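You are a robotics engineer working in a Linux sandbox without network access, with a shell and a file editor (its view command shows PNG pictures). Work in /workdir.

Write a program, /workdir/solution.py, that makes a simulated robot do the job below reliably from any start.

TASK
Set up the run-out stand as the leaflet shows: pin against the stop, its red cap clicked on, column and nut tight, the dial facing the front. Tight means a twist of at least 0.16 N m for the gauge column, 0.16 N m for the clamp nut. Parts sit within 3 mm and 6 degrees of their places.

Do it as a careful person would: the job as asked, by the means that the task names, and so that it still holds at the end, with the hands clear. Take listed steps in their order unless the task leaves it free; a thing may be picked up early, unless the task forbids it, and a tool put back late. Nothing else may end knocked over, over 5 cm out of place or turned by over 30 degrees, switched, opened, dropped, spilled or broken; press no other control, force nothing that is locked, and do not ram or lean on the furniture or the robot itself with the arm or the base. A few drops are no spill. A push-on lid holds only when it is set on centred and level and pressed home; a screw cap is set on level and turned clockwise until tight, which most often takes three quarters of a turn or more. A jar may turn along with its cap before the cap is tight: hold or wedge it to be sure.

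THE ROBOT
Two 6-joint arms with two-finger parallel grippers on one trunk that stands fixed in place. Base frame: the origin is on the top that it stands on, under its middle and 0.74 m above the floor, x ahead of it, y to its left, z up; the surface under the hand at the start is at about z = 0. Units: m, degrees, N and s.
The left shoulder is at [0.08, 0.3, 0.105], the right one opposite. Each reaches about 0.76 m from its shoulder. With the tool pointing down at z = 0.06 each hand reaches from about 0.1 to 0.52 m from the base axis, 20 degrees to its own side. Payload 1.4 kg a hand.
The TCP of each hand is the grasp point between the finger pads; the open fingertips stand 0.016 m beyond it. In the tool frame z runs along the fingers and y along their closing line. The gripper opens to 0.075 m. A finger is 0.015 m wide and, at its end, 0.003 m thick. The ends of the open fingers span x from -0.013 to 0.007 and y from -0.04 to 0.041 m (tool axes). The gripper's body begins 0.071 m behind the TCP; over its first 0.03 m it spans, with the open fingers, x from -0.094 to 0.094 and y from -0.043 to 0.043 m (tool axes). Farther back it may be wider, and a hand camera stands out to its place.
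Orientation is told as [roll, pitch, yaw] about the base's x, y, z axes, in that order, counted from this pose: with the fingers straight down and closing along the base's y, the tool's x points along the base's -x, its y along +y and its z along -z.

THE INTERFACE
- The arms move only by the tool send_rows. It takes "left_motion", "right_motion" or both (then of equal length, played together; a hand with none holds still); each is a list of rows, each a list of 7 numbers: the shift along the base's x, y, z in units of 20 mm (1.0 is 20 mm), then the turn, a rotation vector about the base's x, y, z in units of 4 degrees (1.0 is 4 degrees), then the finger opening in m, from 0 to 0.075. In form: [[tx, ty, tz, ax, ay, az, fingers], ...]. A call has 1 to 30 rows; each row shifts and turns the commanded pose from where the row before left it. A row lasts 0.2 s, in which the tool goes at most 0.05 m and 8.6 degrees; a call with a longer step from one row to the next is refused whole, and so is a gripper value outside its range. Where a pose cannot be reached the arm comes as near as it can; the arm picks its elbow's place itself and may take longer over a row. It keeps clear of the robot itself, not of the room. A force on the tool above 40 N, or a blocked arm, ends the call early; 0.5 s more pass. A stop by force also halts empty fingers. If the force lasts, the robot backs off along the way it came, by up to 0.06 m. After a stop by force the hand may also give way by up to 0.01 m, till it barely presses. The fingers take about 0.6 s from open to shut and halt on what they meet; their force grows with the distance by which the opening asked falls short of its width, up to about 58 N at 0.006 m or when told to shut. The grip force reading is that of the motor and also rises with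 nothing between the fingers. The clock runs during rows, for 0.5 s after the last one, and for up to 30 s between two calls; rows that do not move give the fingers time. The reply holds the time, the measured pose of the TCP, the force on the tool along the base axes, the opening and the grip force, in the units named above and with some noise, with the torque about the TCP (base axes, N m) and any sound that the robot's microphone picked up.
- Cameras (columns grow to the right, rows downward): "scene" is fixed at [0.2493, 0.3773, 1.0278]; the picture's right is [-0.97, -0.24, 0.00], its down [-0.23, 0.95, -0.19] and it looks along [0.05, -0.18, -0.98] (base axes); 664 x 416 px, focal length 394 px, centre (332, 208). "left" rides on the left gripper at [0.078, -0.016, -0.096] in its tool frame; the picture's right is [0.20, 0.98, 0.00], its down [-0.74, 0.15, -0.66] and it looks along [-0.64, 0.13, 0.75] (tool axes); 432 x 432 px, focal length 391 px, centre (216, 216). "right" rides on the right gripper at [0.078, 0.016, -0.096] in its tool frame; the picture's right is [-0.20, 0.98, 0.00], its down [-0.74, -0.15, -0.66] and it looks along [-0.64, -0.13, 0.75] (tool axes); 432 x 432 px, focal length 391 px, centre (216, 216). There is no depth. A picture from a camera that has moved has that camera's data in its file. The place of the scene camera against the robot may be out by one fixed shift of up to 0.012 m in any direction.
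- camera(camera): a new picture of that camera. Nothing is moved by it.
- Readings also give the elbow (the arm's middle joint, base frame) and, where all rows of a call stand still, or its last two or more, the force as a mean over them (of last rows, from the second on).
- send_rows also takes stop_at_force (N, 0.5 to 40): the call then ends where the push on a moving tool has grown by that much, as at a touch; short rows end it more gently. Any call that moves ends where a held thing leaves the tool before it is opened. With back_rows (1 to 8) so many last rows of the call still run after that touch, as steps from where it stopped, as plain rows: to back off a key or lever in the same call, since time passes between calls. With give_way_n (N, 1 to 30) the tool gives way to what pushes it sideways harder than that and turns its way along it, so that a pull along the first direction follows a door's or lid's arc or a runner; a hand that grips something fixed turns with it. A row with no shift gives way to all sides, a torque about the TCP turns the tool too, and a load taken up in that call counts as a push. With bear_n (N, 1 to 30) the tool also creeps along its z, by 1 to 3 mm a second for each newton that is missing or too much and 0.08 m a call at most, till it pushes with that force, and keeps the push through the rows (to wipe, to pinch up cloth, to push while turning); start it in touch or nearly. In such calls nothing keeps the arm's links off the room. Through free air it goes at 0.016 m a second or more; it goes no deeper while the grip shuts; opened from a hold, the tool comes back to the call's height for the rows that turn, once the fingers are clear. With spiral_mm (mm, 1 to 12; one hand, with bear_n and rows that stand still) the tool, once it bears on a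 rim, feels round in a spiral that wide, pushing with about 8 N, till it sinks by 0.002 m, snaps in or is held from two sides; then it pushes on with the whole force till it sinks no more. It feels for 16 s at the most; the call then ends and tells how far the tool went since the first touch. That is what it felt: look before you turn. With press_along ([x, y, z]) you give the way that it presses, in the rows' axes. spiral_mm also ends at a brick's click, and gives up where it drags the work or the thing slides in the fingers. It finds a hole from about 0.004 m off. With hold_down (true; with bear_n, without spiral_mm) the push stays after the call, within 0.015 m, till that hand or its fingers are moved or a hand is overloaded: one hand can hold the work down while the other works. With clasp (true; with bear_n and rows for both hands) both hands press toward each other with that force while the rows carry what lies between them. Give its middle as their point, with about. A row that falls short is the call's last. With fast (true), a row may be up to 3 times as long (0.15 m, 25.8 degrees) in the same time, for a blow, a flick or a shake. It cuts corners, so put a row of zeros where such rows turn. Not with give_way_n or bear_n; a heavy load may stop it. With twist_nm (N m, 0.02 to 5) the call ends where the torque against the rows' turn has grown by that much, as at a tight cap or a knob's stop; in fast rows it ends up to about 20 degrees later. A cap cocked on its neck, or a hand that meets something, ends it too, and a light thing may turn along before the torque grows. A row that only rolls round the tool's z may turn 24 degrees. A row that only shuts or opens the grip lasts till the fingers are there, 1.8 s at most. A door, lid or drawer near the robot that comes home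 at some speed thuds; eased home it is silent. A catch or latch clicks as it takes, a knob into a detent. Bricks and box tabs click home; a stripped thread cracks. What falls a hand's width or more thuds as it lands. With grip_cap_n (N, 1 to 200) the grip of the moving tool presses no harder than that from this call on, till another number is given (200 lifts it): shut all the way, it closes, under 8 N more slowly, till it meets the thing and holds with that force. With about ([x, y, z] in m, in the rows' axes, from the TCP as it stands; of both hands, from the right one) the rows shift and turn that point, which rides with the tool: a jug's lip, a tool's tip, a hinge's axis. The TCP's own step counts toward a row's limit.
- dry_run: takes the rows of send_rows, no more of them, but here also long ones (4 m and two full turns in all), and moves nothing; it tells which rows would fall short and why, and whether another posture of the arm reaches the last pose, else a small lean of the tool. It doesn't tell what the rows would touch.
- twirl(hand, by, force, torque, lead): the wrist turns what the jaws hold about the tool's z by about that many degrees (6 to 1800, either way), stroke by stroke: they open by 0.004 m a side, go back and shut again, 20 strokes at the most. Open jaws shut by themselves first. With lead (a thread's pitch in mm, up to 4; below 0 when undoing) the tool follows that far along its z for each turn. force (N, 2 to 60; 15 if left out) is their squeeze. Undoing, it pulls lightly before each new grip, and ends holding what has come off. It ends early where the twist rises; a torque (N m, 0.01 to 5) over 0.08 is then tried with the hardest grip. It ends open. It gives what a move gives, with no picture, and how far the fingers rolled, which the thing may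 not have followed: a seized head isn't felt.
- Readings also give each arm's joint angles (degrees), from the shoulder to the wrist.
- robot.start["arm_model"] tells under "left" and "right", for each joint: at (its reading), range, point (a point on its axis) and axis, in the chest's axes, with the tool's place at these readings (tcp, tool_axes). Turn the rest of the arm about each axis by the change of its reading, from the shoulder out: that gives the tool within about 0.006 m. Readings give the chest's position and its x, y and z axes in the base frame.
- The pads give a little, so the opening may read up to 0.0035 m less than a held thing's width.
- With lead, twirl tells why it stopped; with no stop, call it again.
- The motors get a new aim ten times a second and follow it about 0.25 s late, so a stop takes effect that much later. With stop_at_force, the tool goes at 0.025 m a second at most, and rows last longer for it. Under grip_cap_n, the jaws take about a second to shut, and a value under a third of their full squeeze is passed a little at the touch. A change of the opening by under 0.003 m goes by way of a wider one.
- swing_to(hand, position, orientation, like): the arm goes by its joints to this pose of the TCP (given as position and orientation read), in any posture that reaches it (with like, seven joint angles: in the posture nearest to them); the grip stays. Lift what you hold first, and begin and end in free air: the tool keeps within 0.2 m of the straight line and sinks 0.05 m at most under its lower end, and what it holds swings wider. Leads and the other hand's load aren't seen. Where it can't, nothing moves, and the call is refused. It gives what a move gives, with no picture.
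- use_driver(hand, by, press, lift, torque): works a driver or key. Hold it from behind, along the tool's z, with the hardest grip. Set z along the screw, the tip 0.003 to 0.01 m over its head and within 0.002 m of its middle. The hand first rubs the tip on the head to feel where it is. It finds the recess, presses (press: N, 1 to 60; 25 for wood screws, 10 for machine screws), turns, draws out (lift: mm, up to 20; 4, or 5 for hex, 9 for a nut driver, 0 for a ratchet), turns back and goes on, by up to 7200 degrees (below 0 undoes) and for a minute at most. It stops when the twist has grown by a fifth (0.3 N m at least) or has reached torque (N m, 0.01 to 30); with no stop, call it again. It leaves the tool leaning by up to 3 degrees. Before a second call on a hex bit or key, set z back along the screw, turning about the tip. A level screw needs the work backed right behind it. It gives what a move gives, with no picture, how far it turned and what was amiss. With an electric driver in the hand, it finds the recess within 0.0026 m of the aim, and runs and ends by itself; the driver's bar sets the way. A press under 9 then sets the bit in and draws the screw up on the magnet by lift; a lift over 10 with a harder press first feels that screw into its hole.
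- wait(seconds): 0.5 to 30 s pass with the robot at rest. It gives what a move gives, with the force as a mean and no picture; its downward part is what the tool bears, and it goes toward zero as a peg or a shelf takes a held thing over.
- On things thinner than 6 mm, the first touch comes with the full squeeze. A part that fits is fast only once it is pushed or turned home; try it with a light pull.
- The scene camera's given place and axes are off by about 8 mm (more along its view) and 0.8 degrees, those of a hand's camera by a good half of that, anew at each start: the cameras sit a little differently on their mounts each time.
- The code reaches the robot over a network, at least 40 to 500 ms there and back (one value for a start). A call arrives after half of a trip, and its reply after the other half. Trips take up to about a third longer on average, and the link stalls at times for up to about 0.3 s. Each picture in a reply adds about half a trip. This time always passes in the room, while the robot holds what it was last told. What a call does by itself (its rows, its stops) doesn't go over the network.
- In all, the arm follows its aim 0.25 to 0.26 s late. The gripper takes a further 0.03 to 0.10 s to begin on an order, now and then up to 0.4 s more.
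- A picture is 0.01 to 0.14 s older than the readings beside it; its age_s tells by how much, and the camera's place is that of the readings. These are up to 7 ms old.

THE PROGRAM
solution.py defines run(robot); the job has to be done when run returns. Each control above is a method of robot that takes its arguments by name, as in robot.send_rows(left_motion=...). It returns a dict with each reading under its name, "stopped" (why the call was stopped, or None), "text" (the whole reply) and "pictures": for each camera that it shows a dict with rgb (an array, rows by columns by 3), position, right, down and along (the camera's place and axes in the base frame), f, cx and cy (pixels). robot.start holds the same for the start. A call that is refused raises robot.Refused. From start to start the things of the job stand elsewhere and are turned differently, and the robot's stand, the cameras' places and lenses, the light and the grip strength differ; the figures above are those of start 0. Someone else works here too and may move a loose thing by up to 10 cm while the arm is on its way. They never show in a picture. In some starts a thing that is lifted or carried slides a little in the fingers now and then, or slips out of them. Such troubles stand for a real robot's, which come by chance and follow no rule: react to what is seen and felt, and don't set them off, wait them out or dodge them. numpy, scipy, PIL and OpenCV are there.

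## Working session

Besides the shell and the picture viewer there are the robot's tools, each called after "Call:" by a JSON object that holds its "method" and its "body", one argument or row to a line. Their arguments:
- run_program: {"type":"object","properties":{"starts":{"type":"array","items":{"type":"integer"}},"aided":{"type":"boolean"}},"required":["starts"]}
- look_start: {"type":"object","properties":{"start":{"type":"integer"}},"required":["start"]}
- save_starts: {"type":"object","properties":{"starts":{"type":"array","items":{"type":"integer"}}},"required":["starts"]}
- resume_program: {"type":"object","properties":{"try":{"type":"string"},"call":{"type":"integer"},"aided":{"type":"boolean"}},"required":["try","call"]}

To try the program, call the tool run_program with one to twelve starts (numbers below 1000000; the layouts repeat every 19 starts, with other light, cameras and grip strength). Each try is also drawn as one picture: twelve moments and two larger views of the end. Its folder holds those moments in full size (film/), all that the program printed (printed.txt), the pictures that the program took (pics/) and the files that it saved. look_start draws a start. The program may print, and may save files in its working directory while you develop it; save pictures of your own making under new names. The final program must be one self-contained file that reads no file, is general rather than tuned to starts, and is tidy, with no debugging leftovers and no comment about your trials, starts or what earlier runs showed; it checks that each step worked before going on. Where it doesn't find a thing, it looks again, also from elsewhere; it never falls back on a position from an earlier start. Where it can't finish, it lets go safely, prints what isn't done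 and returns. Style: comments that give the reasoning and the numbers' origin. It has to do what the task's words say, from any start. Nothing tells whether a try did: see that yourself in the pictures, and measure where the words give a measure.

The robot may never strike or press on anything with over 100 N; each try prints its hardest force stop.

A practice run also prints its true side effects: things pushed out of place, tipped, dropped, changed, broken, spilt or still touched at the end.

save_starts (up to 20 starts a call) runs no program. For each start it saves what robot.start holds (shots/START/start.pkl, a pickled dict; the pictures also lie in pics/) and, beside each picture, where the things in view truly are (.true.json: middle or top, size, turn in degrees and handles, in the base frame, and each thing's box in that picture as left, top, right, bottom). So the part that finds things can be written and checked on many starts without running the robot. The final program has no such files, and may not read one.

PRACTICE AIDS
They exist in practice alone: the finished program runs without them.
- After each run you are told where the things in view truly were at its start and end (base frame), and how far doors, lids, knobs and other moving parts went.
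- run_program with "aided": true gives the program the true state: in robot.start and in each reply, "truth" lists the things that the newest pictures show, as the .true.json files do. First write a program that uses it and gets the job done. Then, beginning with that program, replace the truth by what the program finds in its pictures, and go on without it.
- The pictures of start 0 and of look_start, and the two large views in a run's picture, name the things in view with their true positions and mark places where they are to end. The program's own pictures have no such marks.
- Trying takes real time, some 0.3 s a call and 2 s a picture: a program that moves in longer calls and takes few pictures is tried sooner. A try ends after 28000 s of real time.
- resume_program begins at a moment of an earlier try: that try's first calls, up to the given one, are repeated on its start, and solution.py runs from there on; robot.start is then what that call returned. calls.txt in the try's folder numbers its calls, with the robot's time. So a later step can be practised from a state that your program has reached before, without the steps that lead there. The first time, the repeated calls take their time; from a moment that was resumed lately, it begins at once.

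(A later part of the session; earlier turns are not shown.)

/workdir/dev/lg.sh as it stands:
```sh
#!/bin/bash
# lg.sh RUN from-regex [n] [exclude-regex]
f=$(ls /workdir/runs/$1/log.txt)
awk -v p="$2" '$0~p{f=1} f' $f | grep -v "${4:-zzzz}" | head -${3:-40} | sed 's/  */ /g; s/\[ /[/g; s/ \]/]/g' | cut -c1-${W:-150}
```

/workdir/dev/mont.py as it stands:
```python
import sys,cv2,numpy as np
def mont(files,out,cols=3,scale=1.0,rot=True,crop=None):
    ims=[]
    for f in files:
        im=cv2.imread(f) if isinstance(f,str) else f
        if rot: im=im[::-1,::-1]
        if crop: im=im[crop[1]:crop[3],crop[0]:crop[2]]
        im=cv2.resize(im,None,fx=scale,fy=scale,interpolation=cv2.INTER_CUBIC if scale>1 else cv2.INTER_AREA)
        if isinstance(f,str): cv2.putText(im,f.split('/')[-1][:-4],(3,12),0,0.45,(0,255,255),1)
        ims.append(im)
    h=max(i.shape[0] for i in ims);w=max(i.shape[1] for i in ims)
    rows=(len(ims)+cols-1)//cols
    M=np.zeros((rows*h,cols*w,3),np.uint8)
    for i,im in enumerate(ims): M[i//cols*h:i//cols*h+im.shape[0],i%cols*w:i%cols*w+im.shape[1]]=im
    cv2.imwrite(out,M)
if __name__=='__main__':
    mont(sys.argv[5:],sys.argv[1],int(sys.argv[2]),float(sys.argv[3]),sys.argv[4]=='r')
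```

View /workdir/tmp/m.png

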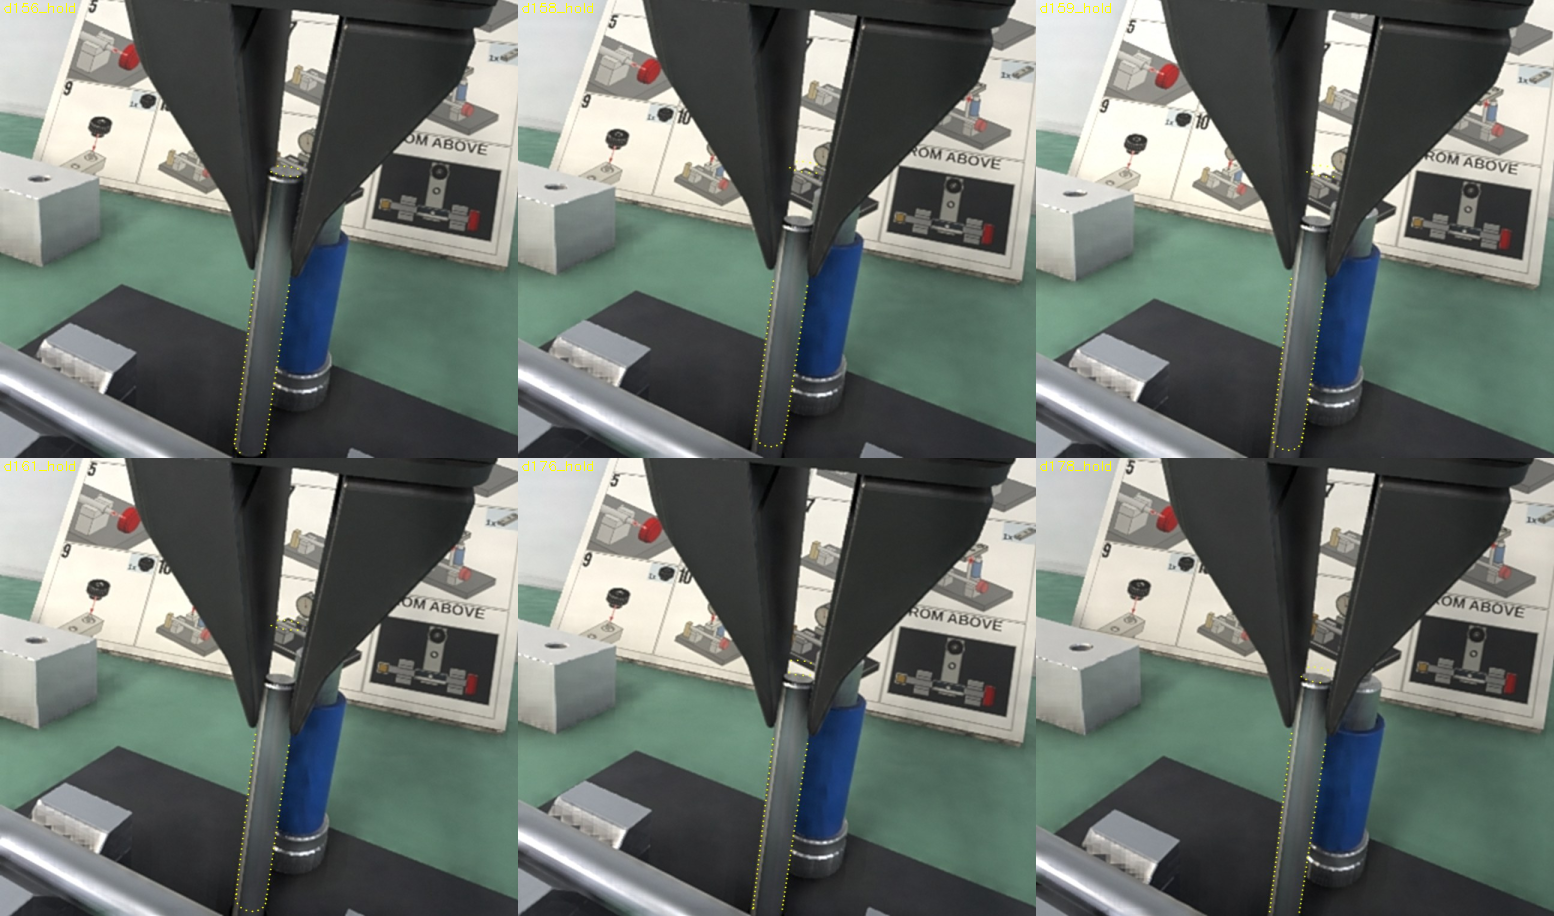

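```bash
cd /workdir; W=190 dev/lg.sh 030_start5 'insert guide rod 1 short -4.3' 22 'slide level|tempered'; cd runs/030_start5; ls d20[7-9]* d21[0-9]*; cat ../../src/d_view.py
```

```text
[1711] insert guide rod 1 short -4.3 False
[1718] plate score 0.77 len 668 [0.08 -0.58 -0.7 0.15 -0.05 0.32] 208
[1718] tempered [0.21 -0.77 -0.59 0.07 -0.11 0.26]
[1719] seat guide rod score 0.42 len 77 off 5.4 [0.49 2.99 6.24 3.72 0.29 -0.03] 209
[1723] plate score 0.77 len 769 [0.85 -0.44 -0.7 -0.12 -0.18 -0.01] 210
[1723] tempered [0.82 -0.46 -0.67 -0.11 -0.16 0.01]
[1723] seat guide rod score 0.49 len 86 off 0.9 [0.13 0.35 0.98 -2.17 -2.83 0.] 211
[1726] plate score 0.75 len 1050 [0.29 -1.7 -1.68 -0.36 -0.21 0.22] 212
[1726] tempered [0.29 -1.73 -1.55 -0.29 -0.22 0.18]
[1726] seat vee block score 0.84 len 146 off 0.8 [-0.81 -0.41 -0.79 -2.29 0.71 0.28] 213
[1726] plate score 0.75 len 1050 [0.29 -1.7 -1.68 -0.36 -0.21 0.22] 214
[1726] tempered [0.29 -1.73 -1.55 -0.29 -0.22 0.18]
[1726] seat vee block score 0.80 len 156 off 0.6 [0.58 -0.36 -0.75 -1.21 -0.38 -0.39] 215
[1727] plate score 0.75 len 1050 [0.29 -1.7 -1.68 -0.36 -0.21 0.22] 216
[1727] tempered [0.29 -1.73 -1.55 -0.29 -0.22 0.18]
[1727] seat end stop score 0.82 len 68 off 0.7 [0.44 0.15 -0.42 -0.05 0.03 0.55] 217
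[1727] plate score 0.75 len 1050 [0.29 -1.7 -1.68 -0.36 -0.21 0.22] 218
[1727] tempered [0.29 -1.73 -1.55 -0.29 -0.22 0.18]
[1728] seat test pin score 0.87 len 97 off 0.9 [-0.26 -0.02 0.65 0.61 -0.54 -0.] 219
[1732] doubtful [4]
[1736] plate score 0.76 len 639 [-0.2 -0.31 0.02 0.15 -0.12 0.37] 220
[1736] tempered [-0.18 -0.26 -0.07 0.07 -0.11 0.28]
d207_hold.jpg
d208_plate.jpg
d209_seat.jpg
d210_plate.jpg
d211_seat.jpg
d212_plate.jpg
d213_seat.jpg
d214_plate.jpg
d215_seat.jpg
d216_plate.jpg
d217_seat.jpg
d218_plate.jpg
d219_seat.jpg

# ---------------------------------------------------------------- pictures

# pose: in the camera's frame; score: the share of the visible edge that was found;
# length: the weight of that visible edge; H, b: the normal equations of a further nudge.
Match = namedtuple('Match', 'pose score length H b')


def sample(image, pixels):
    return cv2.remap(image, pixels.astype(np.float32), None, cv2.INTER_LINEAR)


def doubled(normals):
    """Directions by their doubled angles, so that light-to-dark and dark-to-light agree."""
    return np.c_[normals[:, 0] ** 2 - normals[:, 1] ** 2, 2 * normals[:, 0] * normals[:, 1]]


def agreement(field, pixels, normals, weights):
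    """How well a field of edge directions fits an outline, for each row of places of its points."""
    return sample(field, pixels).reshape(len(pixels), -1) @ (doubled(normals) * weights[:, None]).ravel() / weights.sum()


class View:
    """One picture; that of a hand camera comes with the joint readings and the opening."""
    RAIL_ROW = 380      # below this row the gripper's own rail fills a hand camera's picture
    FAINT = 0.04        # an edge of this contrast per pixel counts half

    def __init__(self, picture, q=None, gap=None):
        self.picture, self.q, self.gap, self.rgb = picture, q, gap, picture['rgb']
        self.f, self.centre = float(picture['f']), np.array([picture['cx'], picture['cy']], np.float32) - 0.5
        self.size = np.array([self.rgb.shape[1], self.rgb.shape[0] if q is None else self.RAIL_ROW])
        self.tone = cv2.GaussianBlur(self.rgb.astype(np.float32), (0, 0), 0.7)
        self.hand, self.blind, self.claimed = Shape(), np.zeros(self.rgb.shape[:2], np.uint8), None
        # The field holds each pixel's edge direction, as a doubled angle.
        gx, gy = (self._contrast(cv2.Sobel(self.tone, -1, *d) / 8) for d in ((1, 0), (0, 1)))
        xx, yy, xy = (gx * gx).sum(2), (gy * gy).sum(2), (gx * gy).sum(2)
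        faint = (self.FAINT * (self.tone.mean(2) + 25)) ** 2
        self.field = (np.dstack([xx - yy, 2 * xy]) / (xx + yy + faint)[..., None]).astype(np.float32)
        self.field[self.size[1]:], self.blind[self.size[1]:] = 0, 1

    @staticmethod
    def _contrast(change):
        """Brightness and colour changes side by side; colour counts double, as shadows have none."""
        grey = change.mean(-1, keepdims=True)
        return np.concatenate([grey, (change - grey) * (2 / 3 ** 0.5)], -1)

    def pixels(self, points):
        return self.f * points[..., :2] / points[..., 2:] + self.centre

    def shows(self, point, radius=0.0):
        """Whether any of a ball lies within the picture's frame."""
        return point[2] > 0.02 and (abs(self.pixels(point) - self.size / 2) < self.size / 2 + self.f * radius / point[2]).all()

    def rays(self, pixels):
        return np.concatenate([(pixels - self.centre) / self.f, np.ones(pixels.shape[:-1] + (1,))], -1)

    def cover(self, shape, pose):
        """A mask of the pixels that a shape's solids fill."""
        mask = np.zeros(self.rgb.shape[:2], np.uint8)
        for corners in shape.corners:
            points = apply(pose, corners)
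            near, far = points[points[:, 2] < 0.02], points[points[:, 2] >= 0.02]
            if len(far):        # what reaches behind the camera is cut off just before it
                share = (0.02 - near[:, None, 2:]) / (far[:, 2:] - near[:, None, 2:])
                points = np.r_[far, (near[:, None] + share * (far - near[:, None])).reshape(-1, 3)]
                cv2.fillConvexPoly(mask, cv2.convexHull(self.pixels(points).round().astype(np.int32)), 1)
        return mask

    def set_hand(self, mount):
        """From now on the fingers hide things, and their own outline is no evidence."""
        self.hand = Shape().join(fingers(self.gap), inv(mount))
        mask = self.cover(self.hand, np.eye(4))
        self.field[cv2.morphologyEx(mask, cv2.MORPH_GRADIENT, np.ones((7, 7))) > 0] = 0
        self.blind |= mask

    def without(self, traces):
        """A copy in which edges at the given points, with the given normals, are spoken for."""
        view = copy.copy(self)
        view.claimed = np.zeros_like(self.field)
        for points, normals in traces:
            reach = normals[:, ::-1] * [1, -1] * (0.002 * self.f / points[:, 2:])
            for a, b, direction in zip(self.pixels(points) - reach, self.pixels(points) + reach, doubled(normals)):
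                cv2.line(view.claimed, a.round().astype(int), b.round().astype(int), direction.tolist(), 5)
        view.field = self.field * ((view.claimed * self.field).sum(2) <= 0.7 * np.linalg.norm(self.field, axis=2))[..., None]
        return view

    def colours(self):
        """Each pixel's colour, by ratios that hold in any light; the 8 keeps the grain of dark pixels out."""
        r, g, b = self.tone.transpose(2, 0, 1) + 8
        return np.select([r > 1.7 * g, (b > 1.25 * g) & (b > 1.6 * r), (np.minimum(r, g) > 1.5 * b) & (r > 0.85 * g),
                          g - np.maximum(r, (r + b) / 2) > 0.04 * (r + g + b)], [RED, BLUE, BRASS, MAT], GREY)

    @staticmethod
    def silhouette(shape, pose):
        """The edges of a shape that face the camera: points on them, their normals in the picture, their weights."""
        points, tangents, weights = shape.outline(inv(pose)[:3, 3])
        seen, along = apply(pose, points), tangents @ pose[:3, :3].T
        along = along[:, :2] - seen[:, :2] / seen[:, 2:] * along[:, 2:]
        length = np.linalg.norm(along, axis=1)
        ok = (seen[:, 2] > 0.02) & (length > 0.2)
        return points[ok], along[ok, ::-1] * [1, -1] / length[ok, None], weights[ok] * np.minimum(1, length[ok])

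    def trace(self, shape, pose, others=None):
        """The part of a silhouette that is in the picture and not hidden."""
        whole = self.silhouette(shape, pose)
        seen = apply(pose, whole[0])
        uv = self.pixels(seen)
        ok = (uv > 3).all(1) & (uv < self.size - 4).all(1)
        for screen, margin in (self.hand, 1.2 * MM), (others, 0.3 * MM):
            if screen is not None and len(screen.solids):
                ok[ok] = ~screen.hides(seen[ok], np.zeros(3), margin)
        return tuple(a[ok] for a in whole)

    def _motion(self, pose, points):
        """The pixels of a shape's points, and how they move with a nudge (n x 2 x 6)."""
        seen = apply(pose, points)
        g = np.concatenate([np.tile(np.eye(2), (len(seen), 1, 1)), -seen[:, :2, None] / seen[:, 2:, None]], 2)
        g = g * (self.f / seen[:, 2:, None]) @ pose[:3, :3]
        return self.pixels(seen), np.concatenate([g, np.cross(points[:, None], g)], 2)

    def _edges_near(self, uv, normals, reach):
        """The three strongest edges across each point: their offsets in pixels and their strength."""
        steps = np.arange(-reach - 1, reach + 1.1, 0.5)
        tone = 0
        for aside in (-1.5, 0, 1.5):
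            where = (uv + aside * normals[:, ::-1] * [1, -1])[:, None] + steps[:, None] * normals[:, None]
            tone = tone + cv2.remap(self.tone, where.astype(np.float32), None, cv2.INTER_LINEAR,
                                    borderMode=cv2.BORDER_REPLICATE) / 3
        slope = np.linalg.norm(self._contrast(tone[:, 2:] - tone[:, :-2]), axis=2)
        a, b, c = slope[:, :-2], slope[:, 1:-1], slope[:, 2:]
        peak = np.where((b >= a) & (b > c), b / (tone[:, 2:-2].mean(2) + 25), 0)
        where = steps[2:-2] + 0.25 * (a - c) / np.minimum(a - 2 * b + c, -1e-6)
        best = np.argsort(-peak, 1)[:, :3]
        peak, where = np.take_along_axis(peak, best, 1), np.take_along_axis(where, best, 1)
        return np.where(peak > 0, where, 99.0), peak ** 2 / (peak ** 2 + self.FAINT ** 2)

    def pull(self, pose, trace, reach):
        """How the edges within reach (pixels) pull on a traced shape."""
        points, normals, weights = trace
        uv, motion = self._motion(pose, points)
        where, strength = self._edges_near(uv, normals, np.ceil(reach))
        if self.claimed is not None:        # another thing's edge may hide this one, but doesn't speak for it
            taken = (sample(self.claimed, uv[None])[0] * doubled(normals)).sum(1) > 0.7
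            strength, weights = strength * ~taken[:, None], weights * np.where(taken, 0.4, 1)
        like = strength * np.exp(-0.5 * (where / (0.45 * reach)) ** 2)
        share = like / (like.sum(1, keepdims=True) + 0.1)       # the 0.1 stands for "none of these"
        J = np.einsum('ni,nij->nj', normals, motion)
        found = (strength * np.exp(-0.5 * (where / 1.2) ** 2)).max(1)
        H, b = (J.T * (share.sum(1) * weights)) @ J, J.T @ ((share * where).sum(1) * weights)
        # Glints and blur make a body look up to 0.3 mm larger or smaller, which must not pass for its distance.
        away = np.r_[apply(pose, points).mean(0) @ pose[:3, :3], 0, 0, 0]
        size = np.sqrt(((J @ away) ** 2).mean()) * np.linalg.norm(away) / self.f
        away *= 0.3 * MM / max(size, 0.002)
        lean = H @ away / (1 + away @ H @ away)
        return Match(pose, found @ weights / weights.sum(), weights.sum(), H - np.outer(lean, H @ away), b - lean * (away @ b))

    def apart(self, shape, A, B):
        """How far the edges of a shape at one pose look from those at another, in metres across the line of sight."""
        points, normals, _ = self.silhouette(shape, B)
        a, b = apply(A, points), apply(B, points)
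        return np.percentile(abs(((self.pixels(a) - self.pixels(b)) * normals).sum(1)) * b[:, 2] / self.f, 90)

    def _starts(self, pose, trace, covariance, count):
        """The best places for a trace on a grid over the three widest directions of doubt, and the widest in pixels."""
        points, normals, weights = (a[::1 + len(a) // 200] for a in trace)
        uv, motion = self._motion(pose, points)
        root = np.linalg.cholesky(covariance)
        across = np.einsum('ni,nij->nj', normals, motion) @ root
        power, directions = np.linalg.eigh(across.T @ across / len(uv))
        sigmas = np.sqrt(np.maximum(power[-3:], 1e-9))      # pixels that one standard deviation moves the edge
        halves = np.minimum((2.7 * sigmas / 1.2).round(), [6, 15, 22]).astype(int)
        grid = np.stack(np.meshgrid(*(np.arange(-n, n + 1) * 2.7 / max(n, 1) for n in halves)), -1).reshape(-1, 3)
        grid = grid[(grid ** 2).sum(1) < 3 ** 2]
        steps = grid @ (root @ directions[:, -3:]).T
        field = cv2.GaussianBlur(self.field, (0, 0), max(1.0, 1.5 * sigmas[2] / 22))
        scores = agreement(field, uv + np.tensordot(steps, motion, (1, 2)), normals, weights) - 0.004 * (grid ** 2).sum(1)
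        starts = []
        while len(starts) < count and scores.max() > -1:
            best = scores.argmax()
            starts.append(nudge(pose, steps[best]))
            scores[np.linalg.norm((grid - grid[best]) * sigmas, axis=1) < 3] = -2
        return starts, sigmas[2]

    def match(self, shape, expected, covariance, others=None, tries=3):
        """Fit a shape that is expected at a pose; None if too little of it is in view."""
        trace = self.trace(shape, expected, others)
        if len(trace[0]) < 12:
            return None
        weight, best, best_value = np.linalg.inv(covariance), None, -np.inf
        starts, sigma = self._starts(expected, trace, covariance, tries)
        stages = (20, 16, 12), (10, 8, 6), (5, 4, 3), (3, 2, 2, 2)      # how far the edges pull, in pixels
        # A wide grid is too coarse for a large shape, so its best start is also tried with the longer pulls.
        for pose, first in [(pose, 2) for pose in starts] + [(starts[0], 0)] * int(sigma > 8 and np.ptp(trace[0], axis=0).max() > 0.12):
            for reaches in stages[first:]:
                trace = self.trace(shape, pose, others)
                if len(trace[0]) < 12:
                    break
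                for reach in reaches:
                    fit = self.pull(pose, trace, reach)
                    pose = nudge(pose, np.linalg.solve(fit.H + weight, fit.b + weight @ offset(pose, expected)))
            else:
                fit, away = self.pull(pose, trace, 2), offset(expected, pose)
                value = fit.score - 0.003 * away @ weight @ away
                if value > best_value:
                    best, best_value = fit, value
        return best
```

```bash
cd /workdir/runs/030_start5; python ../../dev/mont.py ../../tmp/m.png 3 0.6 0 d192_hold.jpg d202_hold.jpg d207_hold.jpg d209_seat.jpg d211_seat.jpg d219_seat.jpg; cd ..; grep -h -E "seat (guide rod|end stop|height sleeve|vee block|test pin|gauge column)" 02[459]_*/log.txt 030_*/log.txt | awk '{for(i=1;i<=NF;i++){if($i=="seat")k=$(i+1)" "$(i+2); if($i=="score")s=$(i+1)}; print k, int(s*10)/10}' | sort | uniq -c | awk '{k=$2" "$3; r[k]=r[k]" "$4":"$1} END{for(k in r) print k, r[k]}'
```

```text
guide rod  0.4:2 0.6:4 0.7:4 0.8:28 0.9:3
test pin  0.2:1 0.3:3 0.4:4 0.5:4 0.6:9 0.7:53 0.8:77 0.9:46
end stop  0.7:9 0.8:73 0.9:61
height sleeve  0.8:23 0.9:15
vee block  0.2:1 0.3:2 0.6:2 0.7:79 0.8:213 0.9:15
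gauge column  0.7:19 0.8:19
```

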